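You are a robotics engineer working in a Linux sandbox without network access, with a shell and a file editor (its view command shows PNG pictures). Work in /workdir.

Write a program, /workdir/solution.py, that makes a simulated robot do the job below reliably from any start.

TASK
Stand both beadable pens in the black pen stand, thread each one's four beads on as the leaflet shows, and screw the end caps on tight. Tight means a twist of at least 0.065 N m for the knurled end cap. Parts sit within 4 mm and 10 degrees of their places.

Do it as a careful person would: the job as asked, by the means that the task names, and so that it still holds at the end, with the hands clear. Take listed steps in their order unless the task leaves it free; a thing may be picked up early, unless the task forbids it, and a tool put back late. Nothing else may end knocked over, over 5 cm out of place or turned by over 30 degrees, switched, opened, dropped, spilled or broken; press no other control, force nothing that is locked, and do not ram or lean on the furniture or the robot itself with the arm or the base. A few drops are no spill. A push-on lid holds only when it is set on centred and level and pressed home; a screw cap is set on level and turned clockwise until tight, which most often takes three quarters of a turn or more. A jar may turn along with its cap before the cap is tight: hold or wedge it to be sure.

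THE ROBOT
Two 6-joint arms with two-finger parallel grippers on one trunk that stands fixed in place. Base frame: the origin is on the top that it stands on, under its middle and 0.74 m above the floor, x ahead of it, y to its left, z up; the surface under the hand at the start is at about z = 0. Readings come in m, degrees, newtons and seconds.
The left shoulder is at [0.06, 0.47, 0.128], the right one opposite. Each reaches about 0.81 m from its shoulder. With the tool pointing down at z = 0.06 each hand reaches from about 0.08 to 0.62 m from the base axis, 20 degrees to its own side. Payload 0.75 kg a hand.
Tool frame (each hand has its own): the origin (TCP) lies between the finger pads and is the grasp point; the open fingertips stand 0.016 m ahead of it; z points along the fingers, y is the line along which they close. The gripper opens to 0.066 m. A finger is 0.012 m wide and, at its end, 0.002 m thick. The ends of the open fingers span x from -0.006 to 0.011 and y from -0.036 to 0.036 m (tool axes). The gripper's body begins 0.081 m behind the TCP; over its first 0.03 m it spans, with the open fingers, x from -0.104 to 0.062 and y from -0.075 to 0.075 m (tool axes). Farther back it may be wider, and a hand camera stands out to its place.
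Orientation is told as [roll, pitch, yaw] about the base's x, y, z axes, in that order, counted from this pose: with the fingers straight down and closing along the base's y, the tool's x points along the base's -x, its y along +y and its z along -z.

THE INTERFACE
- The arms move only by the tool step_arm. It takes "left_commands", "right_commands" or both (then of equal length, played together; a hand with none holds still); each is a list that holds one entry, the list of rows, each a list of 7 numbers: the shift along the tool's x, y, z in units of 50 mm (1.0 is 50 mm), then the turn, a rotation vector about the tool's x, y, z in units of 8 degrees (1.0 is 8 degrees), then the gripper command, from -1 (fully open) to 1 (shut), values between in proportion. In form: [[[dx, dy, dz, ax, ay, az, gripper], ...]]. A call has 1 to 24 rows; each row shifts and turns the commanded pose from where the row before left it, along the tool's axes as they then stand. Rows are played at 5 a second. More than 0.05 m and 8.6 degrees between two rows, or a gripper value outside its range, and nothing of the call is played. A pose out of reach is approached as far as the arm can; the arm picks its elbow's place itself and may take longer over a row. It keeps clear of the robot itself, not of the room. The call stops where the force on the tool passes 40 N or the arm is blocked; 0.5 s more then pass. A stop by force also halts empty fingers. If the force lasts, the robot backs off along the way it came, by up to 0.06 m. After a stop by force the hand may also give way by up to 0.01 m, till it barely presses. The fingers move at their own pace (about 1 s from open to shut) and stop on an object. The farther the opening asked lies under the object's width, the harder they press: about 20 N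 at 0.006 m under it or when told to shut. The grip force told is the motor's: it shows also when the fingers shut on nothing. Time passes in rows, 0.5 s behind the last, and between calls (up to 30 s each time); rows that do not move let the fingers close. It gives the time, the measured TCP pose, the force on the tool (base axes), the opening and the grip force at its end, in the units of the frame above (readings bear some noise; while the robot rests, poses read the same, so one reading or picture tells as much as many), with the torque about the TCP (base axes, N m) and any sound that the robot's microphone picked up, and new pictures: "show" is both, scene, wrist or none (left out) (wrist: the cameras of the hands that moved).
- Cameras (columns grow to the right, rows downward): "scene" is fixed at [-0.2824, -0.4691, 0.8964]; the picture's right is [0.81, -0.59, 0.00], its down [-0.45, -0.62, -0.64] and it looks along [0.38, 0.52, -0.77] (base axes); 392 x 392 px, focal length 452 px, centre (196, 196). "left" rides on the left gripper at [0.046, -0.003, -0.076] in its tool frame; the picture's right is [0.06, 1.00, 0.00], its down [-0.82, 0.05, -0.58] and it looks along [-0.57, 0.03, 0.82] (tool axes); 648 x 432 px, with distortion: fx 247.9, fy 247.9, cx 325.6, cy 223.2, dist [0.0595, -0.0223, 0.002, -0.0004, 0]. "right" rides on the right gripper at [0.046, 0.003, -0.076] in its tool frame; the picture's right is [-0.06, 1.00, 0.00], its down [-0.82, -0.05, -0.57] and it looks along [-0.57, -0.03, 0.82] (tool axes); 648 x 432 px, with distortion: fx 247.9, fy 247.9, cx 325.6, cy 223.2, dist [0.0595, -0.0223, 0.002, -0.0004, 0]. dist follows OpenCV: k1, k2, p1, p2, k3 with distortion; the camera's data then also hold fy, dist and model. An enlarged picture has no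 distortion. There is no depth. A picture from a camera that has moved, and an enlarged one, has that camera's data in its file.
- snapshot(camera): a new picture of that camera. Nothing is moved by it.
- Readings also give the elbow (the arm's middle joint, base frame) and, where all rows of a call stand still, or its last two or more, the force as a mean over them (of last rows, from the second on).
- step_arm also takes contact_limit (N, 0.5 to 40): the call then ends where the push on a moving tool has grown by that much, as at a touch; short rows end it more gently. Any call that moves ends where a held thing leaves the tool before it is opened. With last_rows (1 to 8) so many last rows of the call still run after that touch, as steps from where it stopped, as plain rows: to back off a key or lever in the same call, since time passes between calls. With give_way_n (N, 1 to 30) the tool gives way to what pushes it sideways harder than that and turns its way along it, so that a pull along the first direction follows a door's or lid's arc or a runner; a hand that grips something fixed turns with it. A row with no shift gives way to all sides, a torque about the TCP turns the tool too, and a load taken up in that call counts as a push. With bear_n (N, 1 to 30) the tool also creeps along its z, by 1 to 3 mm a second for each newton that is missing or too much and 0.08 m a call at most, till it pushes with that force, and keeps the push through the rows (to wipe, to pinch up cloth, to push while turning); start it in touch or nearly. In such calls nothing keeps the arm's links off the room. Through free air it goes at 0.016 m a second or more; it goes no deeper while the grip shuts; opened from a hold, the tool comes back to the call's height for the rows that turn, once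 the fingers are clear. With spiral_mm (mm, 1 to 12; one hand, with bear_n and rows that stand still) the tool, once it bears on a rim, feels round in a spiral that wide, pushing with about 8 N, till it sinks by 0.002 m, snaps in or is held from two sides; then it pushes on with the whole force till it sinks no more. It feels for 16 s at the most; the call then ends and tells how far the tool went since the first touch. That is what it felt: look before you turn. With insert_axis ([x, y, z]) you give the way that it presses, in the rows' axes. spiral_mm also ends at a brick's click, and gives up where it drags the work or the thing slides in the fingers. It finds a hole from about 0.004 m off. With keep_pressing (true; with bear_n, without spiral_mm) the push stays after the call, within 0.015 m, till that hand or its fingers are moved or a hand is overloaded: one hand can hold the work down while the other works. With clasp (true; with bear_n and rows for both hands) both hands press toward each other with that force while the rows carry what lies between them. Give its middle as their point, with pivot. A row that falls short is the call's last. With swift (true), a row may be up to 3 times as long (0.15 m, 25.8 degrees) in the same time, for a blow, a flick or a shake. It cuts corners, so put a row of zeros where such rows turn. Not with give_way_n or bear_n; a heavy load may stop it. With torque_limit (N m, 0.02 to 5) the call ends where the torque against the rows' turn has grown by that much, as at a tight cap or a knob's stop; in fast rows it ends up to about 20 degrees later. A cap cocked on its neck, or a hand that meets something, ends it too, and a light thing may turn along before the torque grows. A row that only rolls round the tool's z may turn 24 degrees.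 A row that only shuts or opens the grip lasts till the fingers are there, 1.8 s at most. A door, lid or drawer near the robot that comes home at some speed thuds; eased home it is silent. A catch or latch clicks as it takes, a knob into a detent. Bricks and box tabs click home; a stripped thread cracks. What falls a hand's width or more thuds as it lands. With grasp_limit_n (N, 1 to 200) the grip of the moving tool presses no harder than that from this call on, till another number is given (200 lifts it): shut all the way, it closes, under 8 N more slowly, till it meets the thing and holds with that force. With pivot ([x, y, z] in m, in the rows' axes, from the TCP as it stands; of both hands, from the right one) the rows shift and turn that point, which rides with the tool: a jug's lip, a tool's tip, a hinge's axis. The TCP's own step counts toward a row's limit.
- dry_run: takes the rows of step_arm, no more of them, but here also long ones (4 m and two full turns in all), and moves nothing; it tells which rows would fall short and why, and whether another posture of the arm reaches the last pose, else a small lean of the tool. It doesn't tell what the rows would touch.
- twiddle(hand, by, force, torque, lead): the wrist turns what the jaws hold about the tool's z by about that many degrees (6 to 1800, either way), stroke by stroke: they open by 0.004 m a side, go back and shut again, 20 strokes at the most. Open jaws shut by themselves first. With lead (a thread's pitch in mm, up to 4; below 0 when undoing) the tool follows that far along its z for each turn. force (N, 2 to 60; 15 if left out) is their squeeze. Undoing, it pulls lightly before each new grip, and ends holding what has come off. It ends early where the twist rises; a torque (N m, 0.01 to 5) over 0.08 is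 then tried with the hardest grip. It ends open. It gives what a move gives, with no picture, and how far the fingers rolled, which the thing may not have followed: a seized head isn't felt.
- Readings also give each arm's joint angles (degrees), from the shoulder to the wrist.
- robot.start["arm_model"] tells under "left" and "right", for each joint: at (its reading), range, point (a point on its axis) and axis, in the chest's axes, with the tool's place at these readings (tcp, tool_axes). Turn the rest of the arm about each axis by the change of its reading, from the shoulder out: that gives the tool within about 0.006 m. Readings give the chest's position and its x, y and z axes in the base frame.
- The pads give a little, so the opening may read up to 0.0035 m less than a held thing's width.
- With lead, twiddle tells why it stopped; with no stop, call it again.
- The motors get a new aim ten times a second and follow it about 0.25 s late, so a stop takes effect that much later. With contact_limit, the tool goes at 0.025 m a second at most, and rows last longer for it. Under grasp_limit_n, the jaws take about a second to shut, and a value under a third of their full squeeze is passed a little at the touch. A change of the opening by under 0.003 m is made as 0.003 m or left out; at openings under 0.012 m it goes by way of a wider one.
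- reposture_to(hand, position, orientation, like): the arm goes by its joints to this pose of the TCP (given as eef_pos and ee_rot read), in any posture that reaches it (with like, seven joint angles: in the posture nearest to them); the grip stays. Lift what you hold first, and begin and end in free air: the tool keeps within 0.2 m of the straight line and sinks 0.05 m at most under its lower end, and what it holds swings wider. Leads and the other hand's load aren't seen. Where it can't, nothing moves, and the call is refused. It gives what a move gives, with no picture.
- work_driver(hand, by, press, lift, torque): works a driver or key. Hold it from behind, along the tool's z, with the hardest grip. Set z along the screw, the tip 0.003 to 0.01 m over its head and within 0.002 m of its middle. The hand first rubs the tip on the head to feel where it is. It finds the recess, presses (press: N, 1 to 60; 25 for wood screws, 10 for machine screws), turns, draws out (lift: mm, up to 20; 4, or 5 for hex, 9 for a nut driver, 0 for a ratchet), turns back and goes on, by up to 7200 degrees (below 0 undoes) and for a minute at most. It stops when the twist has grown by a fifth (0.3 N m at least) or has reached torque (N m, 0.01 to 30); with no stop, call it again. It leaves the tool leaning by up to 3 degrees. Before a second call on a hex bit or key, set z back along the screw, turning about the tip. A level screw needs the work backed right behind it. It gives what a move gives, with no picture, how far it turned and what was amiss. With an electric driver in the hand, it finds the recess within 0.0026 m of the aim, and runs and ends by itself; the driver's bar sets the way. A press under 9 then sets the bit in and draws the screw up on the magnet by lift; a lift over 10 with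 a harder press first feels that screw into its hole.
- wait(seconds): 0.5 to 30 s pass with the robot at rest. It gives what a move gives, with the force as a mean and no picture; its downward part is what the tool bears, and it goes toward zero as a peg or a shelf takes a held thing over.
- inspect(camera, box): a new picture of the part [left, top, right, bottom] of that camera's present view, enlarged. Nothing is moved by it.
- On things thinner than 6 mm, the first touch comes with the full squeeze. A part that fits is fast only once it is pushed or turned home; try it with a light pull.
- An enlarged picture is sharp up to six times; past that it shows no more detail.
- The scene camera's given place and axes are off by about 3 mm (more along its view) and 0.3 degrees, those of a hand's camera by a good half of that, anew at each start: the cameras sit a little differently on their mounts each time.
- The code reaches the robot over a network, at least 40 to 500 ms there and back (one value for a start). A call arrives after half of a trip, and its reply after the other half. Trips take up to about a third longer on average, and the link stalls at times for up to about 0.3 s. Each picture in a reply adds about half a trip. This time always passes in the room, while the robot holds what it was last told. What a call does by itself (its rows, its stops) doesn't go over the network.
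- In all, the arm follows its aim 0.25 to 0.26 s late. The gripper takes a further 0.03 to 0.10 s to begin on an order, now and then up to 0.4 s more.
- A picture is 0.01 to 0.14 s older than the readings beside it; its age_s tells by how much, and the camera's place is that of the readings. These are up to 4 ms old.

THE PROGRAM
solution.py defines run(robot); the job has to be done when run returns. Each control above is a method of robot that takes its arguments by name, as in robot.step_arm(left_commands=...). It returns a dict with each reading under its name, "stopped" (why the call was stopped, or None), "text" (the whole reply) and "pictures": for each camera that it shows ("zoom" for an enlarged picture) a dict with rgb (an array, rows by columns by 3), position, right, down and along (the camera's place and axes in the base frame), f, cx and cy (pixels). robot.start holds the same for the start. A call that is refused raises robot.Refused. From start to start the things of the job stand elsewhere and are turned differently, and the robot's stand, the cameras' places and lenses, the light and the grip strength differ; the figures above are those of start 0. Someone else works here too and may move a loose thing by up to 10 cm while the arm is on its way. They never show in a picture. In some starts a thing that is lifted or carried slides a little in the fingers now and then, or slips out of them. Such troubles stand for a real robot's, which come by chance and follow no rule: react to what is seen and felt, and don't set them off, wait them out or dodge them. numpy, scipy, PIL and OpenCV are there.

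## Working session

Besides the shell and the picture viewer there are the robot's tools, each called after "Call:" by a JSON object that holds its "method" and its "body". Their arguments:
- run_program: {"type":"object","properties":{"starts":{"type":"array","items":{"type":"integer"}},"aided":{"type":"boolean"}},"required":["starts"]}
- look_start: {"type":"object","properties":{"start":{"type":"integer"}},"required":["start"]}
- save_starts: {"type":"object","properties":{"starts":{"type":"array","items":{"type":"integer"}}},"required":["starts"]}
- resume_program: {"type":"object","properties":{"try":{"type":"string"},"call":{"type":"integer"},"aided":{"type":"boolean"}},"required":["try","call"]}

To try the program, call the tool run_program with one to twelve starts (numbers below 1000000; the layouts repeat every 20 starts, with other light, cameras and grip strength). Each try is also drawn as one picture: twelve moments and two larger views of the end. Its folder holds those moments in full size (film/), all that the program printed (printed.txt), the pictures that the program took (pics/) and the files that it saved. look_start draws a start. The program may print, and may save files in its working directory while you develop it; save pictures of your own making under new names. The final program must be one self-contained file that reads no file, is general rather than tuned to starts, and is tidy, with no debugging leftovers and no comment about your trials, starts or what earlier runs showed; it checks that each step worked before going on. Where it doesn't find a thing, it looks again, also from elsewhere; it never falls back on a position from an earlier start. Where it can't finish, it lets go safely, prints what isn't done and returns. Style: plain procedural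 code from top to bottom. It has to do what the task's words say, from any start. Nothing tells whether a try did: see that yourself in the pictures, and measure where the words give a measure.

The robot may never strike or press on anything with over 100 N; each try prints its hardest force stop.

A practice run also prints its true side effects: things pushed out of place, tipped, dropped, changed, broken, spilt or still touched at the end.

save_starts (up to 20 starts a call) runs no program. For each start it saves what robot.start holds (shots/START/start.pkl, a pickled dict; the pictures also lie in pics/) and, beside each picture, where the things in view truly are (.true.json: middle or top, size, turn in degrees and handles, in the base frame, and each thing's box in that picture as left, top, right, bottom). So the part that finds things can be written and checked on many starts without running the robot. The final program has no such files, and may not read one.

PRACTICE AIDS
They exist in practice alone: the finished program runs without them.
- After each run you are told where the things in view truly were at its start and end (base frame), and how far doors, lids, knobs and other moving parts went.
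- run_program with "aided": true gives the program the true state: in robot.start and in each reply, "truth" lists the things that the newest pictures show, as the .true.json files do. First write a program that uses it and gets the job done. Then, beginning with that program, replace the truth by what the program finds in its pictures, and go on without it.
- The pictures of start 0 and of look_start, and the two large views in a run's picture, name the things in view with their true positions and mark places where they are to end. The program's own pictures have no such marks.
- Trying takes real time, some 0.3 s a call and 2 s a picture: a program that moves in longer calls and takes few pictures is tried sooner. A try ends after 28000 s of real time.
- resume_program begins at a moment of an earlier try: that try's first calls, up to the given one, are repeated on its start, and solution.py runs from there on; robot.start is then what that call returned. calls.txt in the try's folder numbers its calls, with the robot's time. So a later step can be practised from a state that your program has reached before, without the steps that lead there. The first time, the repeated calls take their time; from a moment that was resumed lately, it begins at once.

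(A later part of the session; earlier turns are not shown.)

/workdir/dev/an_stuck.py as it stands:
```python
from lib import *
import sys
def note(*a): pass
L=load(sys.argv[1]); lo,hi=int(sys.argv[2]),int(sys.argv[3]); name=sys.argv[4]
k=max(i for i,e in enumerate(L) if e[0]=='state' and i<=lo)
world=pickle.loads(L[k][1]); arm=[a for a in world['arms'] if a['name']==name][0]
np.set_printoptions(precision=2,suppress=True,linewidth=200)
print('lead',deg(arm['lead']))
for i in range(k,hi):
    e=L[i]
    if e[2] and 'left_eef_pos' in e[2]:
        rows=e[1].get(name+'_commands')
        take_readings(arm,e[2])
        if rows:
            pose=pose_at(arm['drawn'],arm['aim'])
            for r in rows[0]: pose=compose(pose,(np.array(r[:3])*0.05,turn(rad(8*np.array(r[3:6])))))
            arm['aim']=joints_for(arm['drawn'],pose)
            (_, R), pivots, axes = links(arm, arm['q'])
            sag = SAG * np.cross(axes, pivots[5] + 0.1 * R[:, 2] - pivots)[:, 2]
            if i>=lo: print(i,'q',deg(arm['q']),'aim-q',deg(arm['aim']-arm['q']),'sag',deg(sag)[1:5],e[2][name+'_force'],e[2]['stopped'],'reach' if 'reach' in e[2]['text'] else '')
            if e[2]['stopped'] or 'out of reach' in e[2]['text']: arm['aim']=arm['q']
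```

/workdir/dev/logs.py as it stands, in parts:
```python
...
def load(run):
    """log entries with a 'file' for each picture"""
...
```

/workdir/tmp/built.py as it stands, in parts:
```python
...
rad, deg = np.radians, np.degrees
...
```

```bash
cd /workdir/dev; python3 - <<'E'
from logs import *
import glob,os,collections,re
for r in sorted(os.listdir('../runs')):
    if r[:3] in('039','040','041'):
        L=load(r)
        for i,e in enumerate(L):
            if e[2] and 'text' in e[2] and e[0]!='start':
                t=[l for l in e[2]['text'].split('\n') if not re.match(r'(left|right)_|clock|chest|truth|.*picture',l)]
                if t and e[0]!='inspect' and 'held thing' not in ' '.join(t): print(r,i,e[0],' | '.join(t)[:330])
E
```

```text
039_start1000 2 step_arm left joints allow a turn about the tool's z of: [170.0, -170.0]
039_start1000 4 step_arm right joints allow a turn about the tool's z of: [170.0, -170.0]
039_start1000 6 step_arm right joints allow a turn about the tool's z of: [170.0, -170.0]
039_start1000 8 step_arm left joints allow a turn about the tool's z of: [270.0, -70.0]
039_start1000 12 step_arm left joints allow a turn about the tool's z of: [170.0, -170.0]
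039_start1000 14 step_arm right joints allow a turn about the tool's z of: [70.0, -270.0]
039_start1000 18 step_arm right joints allow a turn about the tool's z of: [200.0, -140.0]
039_start1000 19 step_arm right joints allow a turn about the tool's z of: [260.0, -80.0]
039_start1000 22 step_arm right joints allow a turn about the tool's z of: [310.0, -30.0]
039_start1000 25 step_arm right joints allow a turn about the tool's z of: [200.0, -140.0]
039_start1000 28 step_arm right joints allow a turn about the tool's z of: [160.0, -180.0]
039_start1000 31 step_arm right joints allow a turn about the tool's z of: [280.0, -70.0]
039_start1000 32 step_arm right joints allow a turn about the tool's z of: [280.0, -60.0]
039_start1000 35 step_arm right joints allow a turn about the tool's z of: [280.0, -60.0]
039_start1000 38 step_arm right joints allow a turn about the tool's z of: [50.0, -290.0]
039_start1000 41 step_arm right joints allow a turn about the tool's z of: [170.0, -170.0]
039_start1000 43 step_arm left joints allow a turn about the tool's z of: [170.0, -170.0]
039_start1000 44 step_arm left joints allow a turn about the tool's z of: [90.0, -260.0]
039_start1000 45 step_arm left joints allow a turn about the tool's z of: [80.0, -260.0]
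039_start1000 46 step_arm left joints allow a turn about the tool's z of: [90.0, -260.0]
039_start1000 49 step_arm left joints allow a turn about the tool's z of: [30.0, -310.0]
039_start1000 52 step_arm left joints allow a turn about the tool's z of: [140.0, -200.0]
039_start1000 55 step_arm left joints allow a turn about the tool's z of: [180.0, -160.0]
039_start1000 58 step_arm left joints allow a turn about the tool's z of: [70.0, -270.0]
039_start1000 61 step_arm left joints allow a turn about the tool's z of: [60.0, -280.0]
039_start1000 64 step_arm left joints allow a turn about the tool's z of: [50.0, -300.0]
039_start1000 68 step_arm left joints allow a turn about the tool's z of: [50.0, -300.0]
039_start1000 69 step_arm left joints allow a turn about the tool's z of: [150.0, -190.0]
039_start1000 70 step_arm left joints allow a turn about the tool's z of: [170.0, -170.0]
039_start1000 72 step_arm right joints allow a turn about the tool's z of: [70.0, -270.0]
039_start1000 100 step_arm right joints allow a turn about the tool's z of: [170.0, -170.0]
039_start1000 102 step_arm left joints allow a turn about the tool's z of: [270.0, -70.0]
039_start1000 132 step_arm left joints allow a turn about the tool's z of: [270.0, -70.0]
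039_start1000 134 step_arm left joints allow a turn about the tool's z of: [260.0, -80.0]
039_start1000 137 step_arm left joints allow a turn about the tool's z of: [260.0, -80.0]
039_start1000 138 step_arm left joints allow a turn about the tool's z of: [260.0, -80.0]
039_start1000 141 step_arm left joints allow a turn about the tool's z of: [260.0, -80.0]
039_start1000 143 step_arm left joints allow a turn about the tool's z of: [260.0, -80.0]
039_start1000 145 step_arm left joints allow a turn about the tool's z of: [260.0, -80.0]
039_start1000 152 step_arm left joints allow a turn about the tool's z of: [170.0, -170.0]
039_start1000 158 step_arm left joints allow a turn about the tool's z of: [170.0, -170.0]
039_start1000 160 step_arm left joints allow a turn about the tool's z of: [170.0, -170.0]
039_start1000 162 step_arm left joints allow a turn about the tool's z of: [170.0, -170.0]
039_start1000 166 step_arm left joints allow a turn about the tool's z of: [170.0, -170.0]
039_start1000 170 step_arm left joints allow a turn about the tool's z of: [170.0, -170.0]
039_start1000 174 step_arm left joints allow a turn about the tool's z of: [170.0, -170.0]
039_start1000 176 step_arm left joints allow a turn about the tool's z of: [170.0, -170.0]
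039_start1000 179 step_arm left joints allow a turn about the tool's z of: [180.0, -170.0]
039_start1000 180 step_arm left joints allow a turn about the tool's z of: [180.0, -170.0]
039_start1000 182 step_arm left joints allow a turn about the tool's z of: [180.0, -170.0]
039_start1000 183 step_arm left joints allow a turn about the tool's z of: [180.0, -170.0]
039_start1000 184 step_arm left joints allow a turn about the tool's z of: [170.0, -170.0]
039_start1000 185 step_arm left joints allow a turn about the tool's z of: [170.0, -170.0]
039_start1000 187 step_arm left joints allow a turn about the tool's z of: [180.0, -170.0]
039_start1000 190 step_arm left joints allow a turn about the tool's z of: [70.0, -270.0]
039_start1000 193 step_arm left joints allow a turn about the tool's z of: [130.0, -70.0]
039_start1000 201 step_arm left joints allow a turn about the tool's z of: [170.0, -170.0]
039_start1000 202 step_arm right joints allow a turn about the tool's z of: [170.0, -170.0]
039_start1000 204 step_arm right joints allow a turn about the tool's z of: [190.0, -150.0]
039_start1000 205 step_arm right joints allow a turn about the tool's z of: [190.0, -150.0]
039_start1000 208 step_arm right joints allow a turn about the tool's z of: [190.0, -150.0]
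039_start1000 209 step_arm right joints allow a turn about the tool's z of: [190.0, -150.0]
039_start1000 212 step_arm right joints allow a turn about the tool's z of: [190.0, -150.0]
039_start1000 214 step_arm right joints allow a turn about the tool's z of: [190.0, -150.0]
039_start1000 216 step_arm right joints allow a turn about the tool's z of: [190.0, -150.0]
039_start1000 223 step_arm right joints allow a turn about the tool's z of: [170.0, -170.0]
039_start1000 229 step_arm right joints allow a turn about the tool's z of: [170.0, -170.0]
039_start1000 231 step_arm right joints allow a turn about the tool's z of: [170.0, -170.0]
039_start1000 233 step_arm right joints allow a turn about the tool's z of: [170.0, -170.0]
039_start1000 235 step_arm right joints allow a turn about the tool's z of: [170.0, -170.0]
039_start1000 237 step_arm right joints allow a turn about the tool's z of: [170.0, -170.0]
039_start1000 241 step_arm right joints allow a turn about the tool's z of: [170.0, -170.0]
039_start1000 245 step_arm right joints allow a turn about the tool's z of: [170.0, -170.0]
039_start1000 249 step_arm right joints allow a turn about the tool's z of: [170.0, -170.0]
039_start1000 252 step_arm right joints allow a turn about the tool's z of: [170.0, -170.0]
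039_start1000 253 step_arm right joints allow a turn about the tool's z of: [170.0, -170.0]
039_start1000 255 step_arm right joints allow a turn about the tool's z of: [170.0, -170.0]
039_start1000 256 step_arm right joints allow a turn about the tool's z of: [170.0, -170.0]
039_start1000 257 step_arm right joints allow a turn about the tool's z of: [170.0, -170.0]
039_start1000 258 step_arm right joints allow a turn about the tool's z of: [170.0, -170.0]
039_start1000 260 step_arm right joints allow a turn about the tool's z of: [170.0, -180.0]
039_start1000 263 step_arm right joints allow a turn about the tool's z of: [260.0, -80.0]
039_start1000 266 step_arm right joints allow a turn about the tool's z of: [60.0, -280.0]
039_start1000 267 step_arm right joints allow a turn about the tool's z of: [40.0, -200.0]
039_start1000 274 step_arm right joints allow a turn about the tool's z of: [40.0, -300.0]
039_start1000 275 step_arm right joints allow a turn about the tool's z of: [170.0, -170.0]
039_start1000 277 step_arm left joints allow a turn about the tool's z of: [190.0, -150.0]
039_start1000 278 step_arm left joints allow a turn about the tool's z of: [190.0, -150.0]
039_start1000 285 step_arm left joints allow a turn about the tool's z of: [190.0, -150.0]
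039_start1000 287 step_arm left joints allow a turn about the tool's z of: [190.0, -150.0]
039_start1000 288 step_arm left joints allow a turn about the tool's z of: [330.0, -10.0]
039_start1000 289 step_arm left joints allow a turn about the tool's z of: [330.0, -10.0]
039_start1000 292 step_arm left joints allow a turn about the tool's z of: [330.0, -10.0]
039_start1000 295 step_arm left joints allow a turn about the tool's z of: [330.0, -10.0]
039_start1000 297 step_arm left joints allow a turn about the tool's z of: [330.0, -10.0]
039_start1000 299 step_arm left joints allow a turn about the tool's z of: [330.0, -10.0]
039_start1000 306 step_arm left joints allow a turn about the tool's z of: [330.0, -10.0]
039_start1000 307 step_arm left joints allow a turn about the tool's z of: [170.0, -170.0]
039_start1000 309 step_arm left joints allow a turn about the tool's z of: [160.0, -180.0]
039_start1000 311 step_arm left joints allow a turn about the tool's z of: [170.0, -170.0]
039_start1000 317 step_arm left joints allow a turn about the tool's z of: [170.0, -180.0]
039_start1000 319 step_arm left joints allow a turn about the tool's z of: [170.0, -180.0]
039_start1000 321 step_arm left joints allow a turn about the tool's z of: [170.0, -180.0]
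039_start1000 325 step_arm left joints allow a turn about the tool's z of: [170.0, -180.0]
039_start1000 329 step_arm left joints allow a turn about the tool's z of: [170.0, -180.0]
039_start1000 333 step_arm left joints allow a turn about the tool's z of: [170.0, -180.0]
039_start1000 336 step_arm left joints allow a turn about the tool's z of: [170.0, -180.0]
039_start1000 337 step_arm left joints allow a turn about the tool's z of: [170.0, -180.0]
039_start1000 340 step_arm left joints allow a turn about the tool's z of: [170.0, -180.0]
039_start1000 347 step_arm left joints allow a turn about the tool's z of: [170.0, -170.0]
039_start1000 348 step_arm left joints allow a turn about the tool's z of: [170.0, -170.0]
039_start1000 350 step_arm right joints allow a turn about the tool's z of: [150.0, -190.0]
039_start1000 351 step_arm right joints allow a turn about the tool's z of: [160.0, -190.0]
039_start1000 358 step_arm right joints allow a turn about the tool's z of: [160.0, -190.0]
039_start1000 360 step_arm right joints allow a turn about the tool's z of: [50.0, -300.0]
039_start1000 363 step_arm right joints allow a turn about the tool's z of: [50.0, -300.0]
039_start1000 366 step_arm right joints allow a turn about the tool's z of: [50.0, -300.0]
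039_start1000 368 step_arm right joints allow a turn about the tool's z of: [50.0, -300.0]
039_start1000 370 step_arm right joints allow a turn about the tool's z of: [50.0, -290.0]
039_start1000 377 step_arm right joints allow a turn about the tool's z of: [50.0, -290.0]
039_start1000 378 step_arm right joints allow a turn about the tool's z of: [180.0, -160.0]
039_start1000 380 step_arm right joints allow a turn about the tool's z of: [170.0, -170.0]
039_start1000 382 step_arm right joints allow a turn about the tool's z of: [180.0, -170.0]
039_start1000 388 step_arm right joints allow a turn about the tool's z of: [180.0, -170.0]
039_start1000 390 step_arm right joints allow a turn about the tool's z of: [180.0, -170.0]
039_start1000 392 step_arm right joints allow a turn about the tool's z of: [180.0, -170.0]
039_start1000 394 step_arm right joints allow a turn about the tool's z of: [180.0, -170.0]
039_start1000 398 step_arm right joints allow a turn about the tool's z of: [180.0, -170.0]
039_start1000 402 step_arm right joints allow a turn about the tool's z of: [180.0, -170.0]
039_start1000 406 step_arm right joints allow a turn about the tool's z of: [180.0, -170.0]
039_start1000 409 step_arm right joints allow a turn about the tool's z of: [180.0, -170.0]
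039_start1000 410 step_arm right joints allow a turn about the tool's z of: [180.0, -170.0]
039_start1000 413 step_arm right joints allow a turn about the tool's z of: [180.0, -170.0]
039_start1000 420 step_arm right joints allow a turn about the tool's z of: [180.0, -170.0]
039_start1000 421 step_arm right joints allow a turn about the tool's z of: [170.0, -170.0]
039_start1000 422 step_arm left joints allow a turn about the tool's z of: [170.0, -170.0]
039_start1000 424 step_arm left joints allow a turn about the tool's z of: [190.0, -150.0]
039_start1000 431 step_arm left joints allow a turn about the tool's z of: [190.0, -150.0]
039_start1000 433 step_arm left joints allow a turn about the tool's z of: [320.0, -30.0]
039_start1000 436 step_arm left joints allow a turn about the tool's z of: [320.0, -30.0]
039_start1000 439 step_arm left joints allow a turn about the tool's z of: [320.0, -30.0]
039_start1000 441 step_arm left joints allow a turn about the tool's z of: [320.0, -30.0]
039_start1000 443 step_arm left joints allow a turn about the tool's z of: [310.0, -30.0]
039_start1000 450 step_arm left joints allow a turn about the tool's z of: [170.0, -170.0]
039_start1000 452 step_arm left joints allow a turn about the tool's z of: [160.0, -180.0]
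039_start1000 454 step_arm left joints allow a turn about the tool's z of: [170.0, -170.0]
039_start1000 460 step_arm left joints allow a turn about the tool's z of: [170.0, -180.0]
039_start1000 462 step_arm left joints allow a turn about the tool's z of: [170.0, -180.0]
039_start1000 466 step_arm left joints allow a turn about the tool's z of: [170.0, -180.0]
039_start1000 468 step_arm left joints allow a turn about the tool's z of: [170.0, -180.0]
039_start1000 472 step_arm left joints allow a turn about the tool's z of: [170.0, -180.0]
039_start1000 474 step_arm left joints allow a turn about the tool's z of: [170.0, -180.0]
039_start1000 476 step_arm left joints allow a turn about the tool's z of: [170.0, -180.0]
039_start1000 480 step_arm left joints allow a turn about the tool's z of: [170.0, -180.0]
039_start1000 483 step_arm left joints allow a turn about the tool's z of: [170.0, -180.0]
039_start1000 484 step_arm left joints allow a turn about the tool's z of: [170.0, -180.0]
039_start1000 487 step_arm left joints allow a turn about the tool's z of: [170.0, -180.0]
039_start1000 493 step_arm left joints allow a turn about the tool's z of: [170.0, -180.0]
039_start1000 495 step_arm left joints allow a turn about the tool's z of: [170.0, -170.0]
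039_start1000 496 step_arm left joints allow a turn about the tool's z of: [160.0, -180.0]
039_start1000 497 step_arm left joints allow a turn about the tool's z of: [160.0, -180.0]
039_start1000 501 step_arm left joints allow a turn about the tool's z of: [40.0, -300.0]
039_start1000 502 step_arm left joints allow a turn about the tool's z of: [40.0, -300.0]
039_start1000 509 step_arm left joints allow a turn about the tool's z of: [40.0, -300.0]
039_start1000 511 step_arm left joints allow a turn about the tool's z of: [40.0, -300.0]
039_start1000 512 step_arm left joints allow a turn about the tool's z of: [150.0, -190.0]
< truncated lines 167-12956 >
... tool's z of: [90.0, -260.0]
041_start1023 1013 step_arm right joints allow a turn about the tool's z of: [60.0, -280.0]
041_start1023 1015 step_arm right joints allow a turn about the tool's z of: [40.0, -300.0]
041_start1023 1017 step_arm right joints allow a turn about the tool's z of: [10.0, -330.0]
041_start1023 1019 step_arm right joints allow a turn about the tool's z of: [10.0, -330.0]
041_start1023 1020 step_arm right joints allow a turn about the tool's z of: [310.0, -30.0]
041_start1023 1021 step_arm right joints allow a turn about the tool's z of: [330.0, -20.0]
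041_start1023 1023 step_arm right joints allow a turn about the tool's z of: [330.0, -20.0]
041_start1023 1025 step_arm right joints allow a turn about the tool's z of: [300.0, -40.0]
041_start1023 1027 step_arm right joints allow a turn about the tool's z of: [280.0, -60.0]
041_start1023 1029 step_arm right joints allow a turn about the tool's z of: [250.0, -90.0]
041_start1023 1031 step_arm right joints allow a turn about the tool's z of: [230.0, -110.0]
041_start1023 1033 step_arm right joints allow a turn about the tool's z of: [210.0, -140.0]
041_start1023 1035 step_arm right joints allow a turn about the tool's z of: [180.0, -160.0]
041_start1023 1037 step_arm right joints allow a turn about the tool's z of: [160.0, -180.0]
041_start1023 1039 step_arm right joints allow a turn about the tool's z of: [130.0, -210.0]
041_start1023 1041 step_arm right joints allow a turn about the tool's z of: [110.0, -230.0]
041_start1023 1043 step_arm right joints allow a turn about the tool's z of: [90.0, -260.0]
041_start1023 1045 step_arm right joints allow a turn about the tool's z of: [60.0, -280.0]
041_start1023 1047 step_arm right joints allow a turn about the tool's z of: [40.0, -300.0]
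041_start1023 1049 step_arm right joints allow a turn about the tool's z of: [10.0, -330.0]
041_start1023 1051 step_arm right joints allow a turn about the tool's z of: [10.0, -330.0]
041_start1023 1052 step_arm right joints allow a turn about the tool's z of: [310.0, -30.0]
041_start1023 1053 step_arm right joints allow a turn about the tool's z of: [330.0, -20.0]
041_start1023 1055 step_arm right joints allow a turn about the tool's z of: [330.0, -20.0]
041_start1023 1057 step_arm right joints allow a turn about the tool's z of: [330.0, -20.0]
041_start1023 1059 step_arm right joints allow a turn about the tool's z of: [300.0, -40.0]
041_start1023 1061 step_arm right joints allow a turn about the tool's z of: [280.0, -60.0]
041_start1023 1063 step_arm right joints allow a turn about the tool's z of: [250.0, -90.0]
041_start1023 1065 step_arm right joints allow a turn about the tool's z of: [230.0, -110.0]
041_start1023 1067 step_arm right joints allow a turn about the tool's z of: [210.0, -140.0]
041_start1023 1069 step_arm right joints allow a turn about the tool's z of: [180.0, -160.0]
041_start1023 1071 step_arm right joints allow a turn about the tool's z of: [160.0, -180.0]
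041_start1023 1073 step_arm right joints allow a turn about the tool's z of: [130.0, -210.0]
041_start1023 1075 step_arm right joints allow a turn about the tool's z of: [110.0, -230.0]
041_start1023 1077 step_arm right joints allow a turn about the tool's z of: [90.0, -260.0]
041_start1023 1079 step_arm right joints allow a turn about the tool's z of: [60.0, -280.0]
041_start1023 1081 step_arm right joints allow a turn about the tool's z of: [40.0, -300.0]
041_start1023 1083 step_arm right joints allow a turn about the tool's z of: [10.0, -330.0]
041_start1023 1085 step_arm right joints allow a turn about the tool's z of: [10.0, -330.0]
041_start1023 1086 step_arm right joints allow a turn about the tool's z of: [310.0, -30.0]
041_start1023 1087 step_arm right joints allow a turn about the tool's z of: [330.0, -20.0]
041_start1023 1089 step_arm right joints allow a turn about the tool's z of: [330.0, -20.0]
041_start1023 1091 step_arm right joints allow a turn about the tool's z of: [300.0, -40.0]
041_start1023 1093 step_arm right joints allow a turn about the tool's z of: [280.0, -60.0]
041_start1023 1095 step_arm right joints allow a turn about the tool's z of: [250.0, -90.0]
041_start1023 1097 step_arm right joints allow a turn about the tool's z of: [230.0, -110.0]
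041_start1023 1099 step_arm right joints allow a turn about the tool's z of: [210.0, -140.0]
041_start1023 1101 step_arm right joints allow a turn about the tool's z of: [180.0, -160.0]
041_start1023 1103 step_arm right joints allow a turn about the tool's z of: [160.0, -180.0]
041_start1023 1105 step_arm right joints allow a turn about the tool's z of: [140.0, -210.0]
041_start1023 1107 step_arm right joints allow a turn about the tool's z of: [130.0, -220.0]
041_start1023 1109 step_arm right joints allow a turn about the tool's z of: [130.0, -220.0]
041_start1023 1110 step_arm right joints allow a turn about the tool's z of: [130.0, -220.0]
041_start1023 1115 step_arm right joints allow a turn about the tool's z of: [130.0, -220.0]
041_start1023 1117 step_arm right joints allow a turn about the tool's z of: [150.0, -190.0]
041_start1023 1118 step_arm right joints allow a turn about the tool's z of: [150.0, -190.0]
041_start1023 1122 step_arm right joints allow a turn about the tool's z of: [150.0, -190.0]
041_start1023 1123 step_arm right joints allow a turn about the tool's z of: [270.0, -70.0]
041_start1023 1124 step_arm right joints allow a turn about the tool's z of: [270.0, -70.0]
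041_start1023 1131 step_arm right joints allow a turn about the tool's z of: [270.0, -70.0]
041_start1023 1133 step_arm right joints allow a turn about the tool's z of: [60.0, -280.0]
041_start1023 1134 step_arm right joints allow a turn about the tool's z of: [30.0, -310.0]
041_start1023 1137 step_arm right joints allow a turn about the tool's z of: [30.0, -310.0]
041_start1023 1140 step_arm right joints allow a turn about the tool's z of: [30.0, -310.0]
041_start1023 1142 step_arm right joints allow a turn about the tool's z of: [30.0, -310.0]
041_start1023 1146 step_arm right joints allow a turn about the tool's z of: [30.0, -310.0]
041_start1023 1150 step_arm right joints allow a turn about the tool's z of: [30.0, -310.0]
041_start1023 1157 step_arm right joints allow a turn about the tool's z of: [30.0, -310.0]
041_start1023 1158 step_arm right joints allow a turn about the tool's z of: [170.0, -170.0]
041_start1023 1160 step_arm right joints allow a turn about the tool's z of: [160.0, -180.0]
041_start1023 1162 step_arm right joints allow a turn about the tool's z of: [170.0, -170.0]
041_start1023 1168 step_arm right joints allow a turn about the tool's z of: [170.0, -170.0]
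041_start1023 1170 step_arm right joints allow a turn about the tool's z of: [170.0, -170.0]
041_start1023 1174 step_arm right joints allow a turn about the tool's z of: [170.0, -170.0]
041_start1023 1178 step_arm right joints allow a turn about the tool's z of: [170.0, -170.0]
041_start1023 1181 step_arm right joints allow a turn about the tool's z of: [170.0, -170.0]
041_start1023 1182 step_arm right joints allow a turn about the tool's z of: [170.0, -170.0]
041_start1023 1185 step_arm right joints allow a turn about the tool's z of: [170.0, -170.0]
041_start1023 1189 step_arm right joints allow a turn about the tool's z of: [170.0, -170.0]
041_start1023 1191 step_arm right joints allow a turn about the tool's z of: [170.0, -170.0]
041_start1023 1194 step_arm right joints allow a turn about the tool's z of: [170.0, -170.0]
041_start1023 1195 step_arm right joints allow a turn about the tool's z of: [160.0, -180.0]
041_start1023 1196 step_arm right joints allow a turn about the tool's z of: [160.0, -180.0]
041_start1023 1197 step_arm right joints allow a turn about the tool's z of: [160.0, -190.0]
041_start1023 1198 step_arm right joints allow a turn about the tool's z of: [150.0, -190.0]
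041_start1023 1199 step_arm right joints allow a turn about the tool's z of: [150.0, -190.0]
041_start1023 1200 step_arm right joints allow a turn about the tool's z of: [140.0, -200.0]
041_start1023 1201 step_arm right joints allow a turn about the tool's z of: [140.0, -200.0]
041_start1023 1202 step_arm right joints allow a turn about the tool's z of: [330.0, -20.0]
041_start1023 1203 step_arm right joints allow a turn about the tool's z of: [330.0, -20.0]
041_start1023 1204 step_arm right joints allow a turn about the tool's z of: [330.0, -20.0]
041_start1023 1205 step_arm right joints allow a turn about the tool's z of: [330.0, -20.0]
041_start1023 1207 step_arm right joints allow a turn about the tool's z of: [330.0, -20.0]
041_start1023 1209 step_arm right joints allow a turn about the tool's z of: [300.0, -40.0]
041_start1023 1211 step_arm right joints allow a turn about the tool's z of: [280.0, -60.0]
041_start1023 1213 step_arm right joints allow a turn about the tool's z of: [250.0, -90.0]
041_start1023 1215 step_arm right joints allow a turn about the tool's z of: [230.0, -110.0]
041_start1023 1217 step_arm right joints allow a turn about the tool's z of: [210.0, -140.0]
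041_start1023 1219 step_arm right joints allow a turn about the tool's z of: [180.0, -160.0]
041_start1023 1221 step_arm right joints allow a turn about the tool's z of: [160.0, -180.0]
041_start1023 1223 step_arm right joints allow a turn about the tool's z of: [130.0, -210.0]
041_start1023 1225 step_arm right joints allow a turn about the tool's z of: [110.0, -230.0]
041_start1023 1227 step_arm right joints allow a turn about the tool's z of: [90.0, -260.0]
041_start1023 1229 step_arm right joints allow a turn about the tool's z of: [60.0, -280.0]
041_start1023 1231 step_arm right joints allow a turn about the tool's z of: [40.0, -300.0]
041_start1023 1233 step_arm right joints allow a turn about the tool's z of: [10.0, -330.0]
041_start1023 1235 step_arm right joints allow a turn about the tool's z of: [10.0, -330.0]
041_start1023 1236 step_arm right joints allow a turn about the tool's z of: [310.0, -30.0]
041_start1023 1237 step_arm right joints allow a turn about the tool's z of: [330.0, -20.0]
041_start1023 1239 step_arm right joints allow a turn about the tool's z of: [330.0, -20.0]
041_start1023 1241 step_arm right joints allow a turn about the tool's z of: [330.0, -20.0]
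041_start1023 1243 step_arm right joints allow a turn about the tool's z of: [300.0, -40.0]
041_start1023 1245 step_arm right joints allow a turn about the tool's z of: [280.0, -60.0]
041_start1023 1247 step_arm right joints allow a turn about the tool's z of: [250.0, -90.0]
041_start1023 1249 step_arm right joints allow a turn about the tool's z of: [230.0, -110.0]
041_start1023 1251 step_arm right joints allow a turn about the tool's z of: [210.0, -140.0]
041_start1023 1253 step_arm right joints allow a turn about the tool's z of: [180.0, -160.0]
041_start1023 1255 step_arm right joints allow a turn about the tool's z of: [160.0, -180.0]
041_start1023 1257 step_arm right joints allow a turn about the tool's z of: [130.0, -210.0]
041_start1023 1259 step_arm right joints allow a turn about the tool's z of: [110.0, -230.0]
041_start1023 1261 step_arm right joints allow a turn about the tool's z of: [90.0, -260.0]
041_start1023 1263 step_arm right joints allow a turn about the tool's z of: [60.0, -280.0]
041_start1023 1265 step_arm right joints allow a turn about the tool's z of: [40.0, -300.0]
041_start1023 1267 step_arm right joints allow a turn about the tool's z of: [10.0, -330.0]
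041_start1023 1269 step_arm right joints allow a turn about the tool's z of: [10.0, -330.0]
041_start1023 1270 step_arm right joints allow a turn about the tool's z of: [310.0, -30.0]
041_start1023 1271 step_arm right joints allow a turn about the tool's z of: [330.0, -20.0]
041_start1023 1273 step_arm right joints allow a turn about the tool's z of: [330.0, -20.0]
041_start1023 1275 step_arm right joints allow a turn about the tool's z of: [330.0, -20.0]
041_start1023 1277 step_arm right joints allow a turn about the tool's z of: [330.0, -20.0]
041_start1023 1279 step_arm right joints allow a turn about the tool's z of: [300.0, -40.0]
041_start1023 1281 step_arm right joints allow a turn about the tool's z of: [280.0, -60.0]
041_start1023 1283 step_arm right joints allow a turn about the tool's z of: [250.0, -90.0]
041_start1023 1285 step_arm right joints allow a turn about the tool's z of: [230.0, -110.0]
041_start1023 1287 step_arm right joints allow a turn about the tool's z of: [210.0, -140.0]
041_start1023 1289 step_arm right joints allow a turn about the tool's z of: [180.0, -160.0]
041_start1023 1291 step_arm right joints allow a turn about the tool's z of: [160.0, -180.0]
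041_start1023 1293 step_arm right joints allow a turn about the tool's z of: [130.0, -210.0]
041_start1023 1295 step_arm right joints allow a turn about the tool's z of: [110.0, -230.0]
041_start1023 1297 step_arm right joints allow a turn about the tool's z of: [90.0, -260.0]
041_start1023 1299 step_arm right joints allow a turn about the tool's z of: [60.0, -280.0]
041_start1023 1301 step_arm right joints allow a turn about the tool's z of: [40.0, -300.0]
041_start1023 1303 step_arm right joints allow a turn about the tool's z of: [10.0, -330.0]
041_start1023 1305 step_arm right joints allow a turn about the tool's z of: [10.0, -330.0]
041_start1023 1306 step_arm right joints allow a turn about the tool's z of: [310.0, -30.0]
041_start1023 1307 step_arm right joints allow a turn about the tool's z of: [330.0, -20.0]
041_start1023 1309 step_arm right joints allow a turn about the tool's z of: [330.0, -20.0]
041_start1023 1311 step_arm right joints allow a turn about the tool's z of: [330.0, -20.0]
041_start1023 1313 step_arm right joints allow a turn about the tool's z of: [300.0, -40.0]
041_start1023 1315 step_arm right joints allow a turn about the tool's z of: [280.0, -60.0]
041_start1023 1317 step_arm right joints allow a turn about the tool's z of: [250.0, -90.0]
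041_start1023 1319 step_arm right joints allow a turn about the tool's z of: [230.0, -110.0]
041_start1023 1321 step_arm right joints allow a turn about the tool's z of: [210.0, -140.0]
041_start1023 1323 step_arm right joints allow a turn about the tool's z of: [180.0, -160.0]
041_start1023 1325 step_arm right joints allow a turn about the tool's z of: [160.0, -180.0]
041_start1023 1327 step_arm right joints allow a turn about the tool's z of: [150.0, -190.0]
041_start1023 1329 step_arm right joints allow a turn about the tool's z of: [140.0, -200.0]
041_start1023 1331 step_arm right joints allow a turn about the tool's z of: [130.0, -210.0]
041_start1023 1333 step_arm right joints allow a turn about the tool's z of: [130.0, -210.0]
041_start1023 1334 step_arm right joints allow a turn about the tool's z of: [130.0, -210.0]
041_start1023 1338 step_arm right joints allow a turn about the tool's z of: [170.0, -170.0]
```

```bash
cd /workdir/dev; python3 - <<'E' | head -30
from logs import *
import glob,os,collections,re
for r in sorted(os.listdir('../runs')):
    if r[:3] in('039','040','041'):
        L=load(r)
        for i,e in enumerate(L):
            if e[2] and 'text' in e[2] and e[0] not in('start','inspect'):
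                t=[l for l in e[2]['text'].split('\n') if not re.match(r'(left|right)_|clock|chest|truth|.*picture|.*joints allow',l)]
                if t and 'held thing' not in ' '.join(t): print(r,i,' | '.join(t).replace('approached as far as the arm can','')[:260])
E
```

```text
039_start1008 447 left hand out of reach, : row 2 (row 2: the arm would meet the robot's body; short by 0.002 m and 3.0 degrees)
039_start1008 449 left hand out of reach, : row 2 (row 2: the arm would meet the robot's body; short by 0.001 m and 8.0 degrees)
039_start1008 451 left hand out of reach, : row 1 (row 1: the arm would meet the robot's body; short by 0.003 m and 7.0 degrees)
039_start1008 559 left hand out of reach, : row 10 (row 10: the arm would meet the robot's body; short by 0.003 m and 4.0 degrees)
039_start1008 563 left hand out of reach, : row 1 (row 1: the arm would meet the robot's body; short by 0.008 m and 0.0 degrees)
039_start1008 565 left hand out of reach, : row 2 (row 2: the arm would meet the robot's body; short by 0.001 m and 6.0 degrees)
039_start1008 592 left hand out of reach, : row 11 (row 11: the arm would meet the robot's body; short by 0.004 m and 7.0 degrees)
039_start1008 596 left hand out of reach, : row 1 (row 1: the arm would meet the robot's body; short by 0.01 m and 1.0 degrees)
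039_start1008 598 left hand out of reach, : row 1 (row 1: the arm would meet the robot's body; short by 0.015 m and 7.0 degrees)
040_start1008 132 left hand out of reach, : row 3 (row 3: the arm would meet the robot's body; short by 0.005 m and 8.0 degrees)
040_start1008 161 left hand out of reach, : row 3 (row 3: the arm would meet the robot's body; short by 0.01 m and 0.0 degrees)
041_start1012 1 head pan, tilt: [-7.0, 65.3]
041_start1012 2 head pan, tilt: [-7.0, 65.3]
041_start1012 3 head pan, tilt: [-7.0, 65.3]
041_start1012 4 head pan, tilt: [-7.0, 65.3]
041_start1012 6 head pan, tilt: [-7.0, 65.3]
041_start1012 8 head pan, tilt: [-7.0, 65.3]
041_start1012 12 head pan, tilt: [-7.0, 65.3]
041_start1012 14 head pan, tilt: [-7.0, 65.3]
041_start1012 18 head pan, tilt: [-7.0, 65.3]
041_start1012 19 head pan, tilt: [-7.0, 65.3]
041_start1012 22 head pan, tilt: [-7.0, 65.3]
041_start1012 23 head pan, tilt: [-7.0, 65.3]
041_start1012 24 head pan, tilt: [-7.0, 65.3]
041_start1012 27 head pan, tilt: [-7.0, 65.3]
041_start1012 30 head pan, tilt: [-7.0, 65.3]
041_start1012 33 head pan, tilt: [-7.0, 65.3]
041_start1012 36 head pan, tilt: [-7.0, 65.3]
041_start1012 39 head pan, tilt: [-7.0, 65.3]
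041_start1012 40 head pan, tilt: [-7.0, 65.3]Traceback (most recent call last):
  File "<stdin>", line 9, in <module>
BrokenPipeError: [Errno 32] Broken pipe
```

```bash
cd /workdir/dev; cat > an_reach.py <<'E'
from logs import *
import os,re,sys
for r in sorted(os.listdir('../runs')):
    if r[:3] in sys.argv[1:]:
        L=load(r)
        for i,e in enumerate(L):
            if e[2] and 'text' in e[2] and e[0] not in('start','inspect'):
                t=[l for l in e[2]['text'].split('\n') if not re.match(r'(left|right)_|clock|chest|truth|.*picture|.*joints allow|head pan',l)]
                if t and 'held thing' not in ' '.join(t): print(r,i,' | '.join(t).replace('approached as far as the arm can','')[:220], 'rows',[len(v[0]) for k,v in e[1].items() if 'commands' in k])
E
python3 an_reach.py 041 2>&1| head -20; python3 an_stuck.py 041_start1015 2300 2306 left >/dev/null
```

```text
041_start1015 54 left hand out of reach, : row 8 (row 8: joint 5 at its end (1 is at the shoulder); short by 0.004 m and 1.0 degrees) rows [13]
041_start1015 2304 left hand out of reach, : row 15 (row 15: the arm is stretched; short by 0.001 m and 7.0 degrees) rows [18]
```

```bash
cd /workdir/dev; python3 - <<'E' 2>&1 | head -24
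from logs import *
import os
for r in sorted(os.listdir('../runs')):
    if r[:3] in('039','040','041'):
        L=[e for e in load(r) if e[2] and 'left_eef_pos' in e[2]]
        for i,e in enumerate(L):
            if e[2].get('stopped') or 'out of reach' in e[2]['text']:
                n='left' if 'left_commands' in e[1] else 'right'; o='left' if n=='right' else 'right'
                nxt=L[i+1]; still=np.abs(np.array(nxt[1].get(n+'_commands',[[[1]*7]]))[0][:,:6]).max()<1e-6
                if still: print(r[-4:],'slip' if e[2]['stopped'] else 'reach',n,np.round((np.array(nxt[2][n+'_eef_pos'])-e[2][n+'_eef_pos'])*1000,1),'other',np.round((np.array(L[min(i+2,len(L)-1)][2][o+'_eef_pos'])-L[i-1][2][o+'_eef_pos'])*1000,1))
E
```

```text
1006 slip left [-0.2 -0.2  0.1] other [-0.1  0.   0.1]
1008 slip left [0.3 0.1 0.4] other [-0.2 -0.1 -0.1]
1009 slip right [0.4 0.1 0.3] other [-0.4  0.1  0. ]
1008 slip left [0.3 0.1 0.1] other [0. 0. 0.]
1012 slip right [0.7 0.7 0. ] other [-0.2  0.  -0.1]
1012 slip right [-0.1 -0.2  0.1] other [0. 0. 0.]
1015 reach left [0.  0.1 0.2] other [0. 0. 0.]
1017 slip left [ 0.5 -0.6 -0.1] other [0. 0. 0.]
1020 slip left [1.1 0.2 0. ] other [0. 0. 0.]
```

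```bash
cd /workdir/dev; cat > an_lead.py <<'E'
from lib import *
import sys
np.set_printoptions(precision=2,suppress=True,linewidth=200)
L=load(sys.argv[1]); k=int(sys.argv[2]); last=None
for i,e in enumerate(L):
    if e[0]=='state':
        l=deg(pickle.loads(e[1])['arms'][k]['lead'])
        if last is None or np.abs(l-last).max()>.12: print(i,l[0],l[1]); last=l
    elif e[2] and 'text' in e[2] and (e[2].get('stopped') or 'out of reach' in e[2]['text']): print(i,'STOP')
E
python3 an_lead.py 041_start1012 1 | head -14; python3 an_lead.py 041_start1017 0 | head -14;  python3 an_lead.py 039_start1009 1 | head -14
```

```text
130 [-0.1   0.24 -0.04  0.05 -0.   -0.03] [-0.06 -0.05  0.2   0.05  0.16  0.18]
229 [-0.04  0.2  -0.13 -0.04 -0.02  0.02] [-0.    0.03  0.04  0.04  0.09  0.16]
232 STOP
304 STOP
305 [ 0.03  0.6   0.37  0.12 -0.23 -0.14] [-0.12  0.05  0.02 -0.34 -0.03  0.05]
345 [-0.    0.6   0.25  0.21 -0.08 -0.14] [-0.16  0.07  0.1  -0.26  0.14  0.03]
408 [ 0.05  0.6   0.31  0.2  -0.02  0.06] [-0.08 -0.01  0.05 -0.15  0.09  0.15]
512 [ 0.1   0.6   0.47 -0.08 -0.02  0.12] [-0.13  0.1   0.02  0.01  0.07  0.04]
558 [ 0.13  0.58  0.53 -0.2  -0.11  0.17] [-0.1   0.06  0.17  0.17  0.24  0.09]
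757 [ 0.23  0.6   0.51 -0.45 -0.07  0.32] [-0.1   0.05  0.14  0.05  0.14  0.02]
791 [ 0.17  0.6   0.42 -0.27 -0.18  0.19] [-0.1   0.    0.17  0.18  0.28  0.07]
833 [ 0.18  0.4   0.25 -0.6  -0.47  0.49] [-0.1   0.03  0.1   0.09  0.2   0.02]
880 [ 0.07  0.6   0.14 -0.23 -0.1   0.26] [-0.08  0.06  0.13  0.17  0.12  0.19]
933 [ 0.03  0.57  0.38 -0.13 -0.2   0.2 ] [-0.05  0.06  0.18  0.14  0.    0.17]
127 [-0.06  0.02  0.11  0.01 -0.02 -0.12] [ 0.02 -0.09  0.13  0.07  0.19  0.15]
147 [-0.05  0.1  -0.07 -0.02  0.11 -0.09] [ 0.01 -0.03  0.11  0.03  0.13  0.15]
194 [-0.17  0.08 -0.17  0.03  0.18 -0.18] [ 0.01 -0.02  0.16  0.04  0.1   0.06]
328 [-0.23  0.08 -0.17 -0.05  0.1  -0.2 ] [ 0.02  0.1   0.2   0.03  0.12 -0.01]
439 [-0.25 -0.12  0.02 -0.08  0.06 -0.29] [ 0.    0.06  0.19  0.01  0.09 -0.06]
482 [-0.22 -0.08 -0.02 -0.05 -0.03 -0.17] [-0.07  0.07 -0.    0.04  0.05 -0.07]
525 [-0.23 -0.07 -0.   -0.01  0.09 -0.14] [-0.01  0.1   0.09  0.09  0.07  0.17]
605 [-0.23 -0.02 -0.01  0.04  0.1  -0.17] [0.   0.05 0.16 0.03 0.2  0.13]
874 [-0.21 -0.15  0.12 -0.06 -0.03 -0.17] [-0.01  0.04  0.11  0.06  0.07  0.1 ]
952 [-0.34 -0.11  0.06 -0.1  -0.07 -0.42] [ 0.03  0.09 -0.01 -0.06  0.04  0.1 ]
956 STOP
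998 [-0.42  0.03 -0.04 -0.06  0.05 -0.49] [-0.04 -0.05  0.02  0.04  0.16  0.03]
1310 [-0.14  0.37  0.6   0.23 -0.14 -0.19] [-0.01  0.14  0.41  0.13  0.25  0.16]
1356 [-0.11  0.47  0.52  0.6   0.07 -0.37] [ 0.01  0.09  0.18  0.02 -0.05  0.27]
131 [-0.04  0.11 -0.03 -0.04  0.07 -0.08] [0.15 0.05 0.08 0.03 0.12 0.18]
223 [-0.06  0.03  0.13 -0.09 -0.07 -0.04] [0.13 0.01 0.19 0.07 0.19 0.21]
283 [ 0.02 -0.13  0.26 -0.09 -0.13  0.05] [0.15 0.   0.1  0.13 0.12 0.27]
398 [-0.01 -0.11  0.25 -0.05 -0.15 -0.01] [0.16 0.04 0.06 0.06 0.14 0.13]
439 [ 0.   -0.03  0.03 -0.08 -0.01  0.  ] [0.07 0.08 0.17 0.06 0.16 0.06]
846 [-0.17 -0.27  0.18 -0.02  0.07 -0.12] [ 0.31 -0.06  0.24  0.14  0.19  0.2 ]
850 STOP
938 [-0.11  0.23  0.25  0.03 -0.02 -0.1 ] [ 0.13  0.1   0.15 -0.03  0.12  0.08]
994 [-0.09  0.36  0.24  0.53 -0.25 -0.17] [0.18 0.05 0.09 0.16 0.2  0.1 ]
1023 [-0.1   0.38  0.27  0.59 -0.1  -0.24] [0.14 0.02 0.11 0.07 0.12 0.01]
1064 [-0.13  0.27  0.53  0.59 -0.29 -0.23] [0.09 0.03 0.   0.11 0.07 0.03]
1103 [-0.07  0.43  0.51  0.51 -0.21 -0.21] [0.07 0.07 0.09 0.09 0.08 0.06]
1158 [-0.13  0.35  0.6   0.5  -0.37 -0.28] [0.03 0.06 0.25 0.06 0.13 0.04]
1529 [ 0.    0.23  0.42  0.6  -0.09 -0.33] [-0.04  0.01  0.1  -0.07 -0.03 -0.03]
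```

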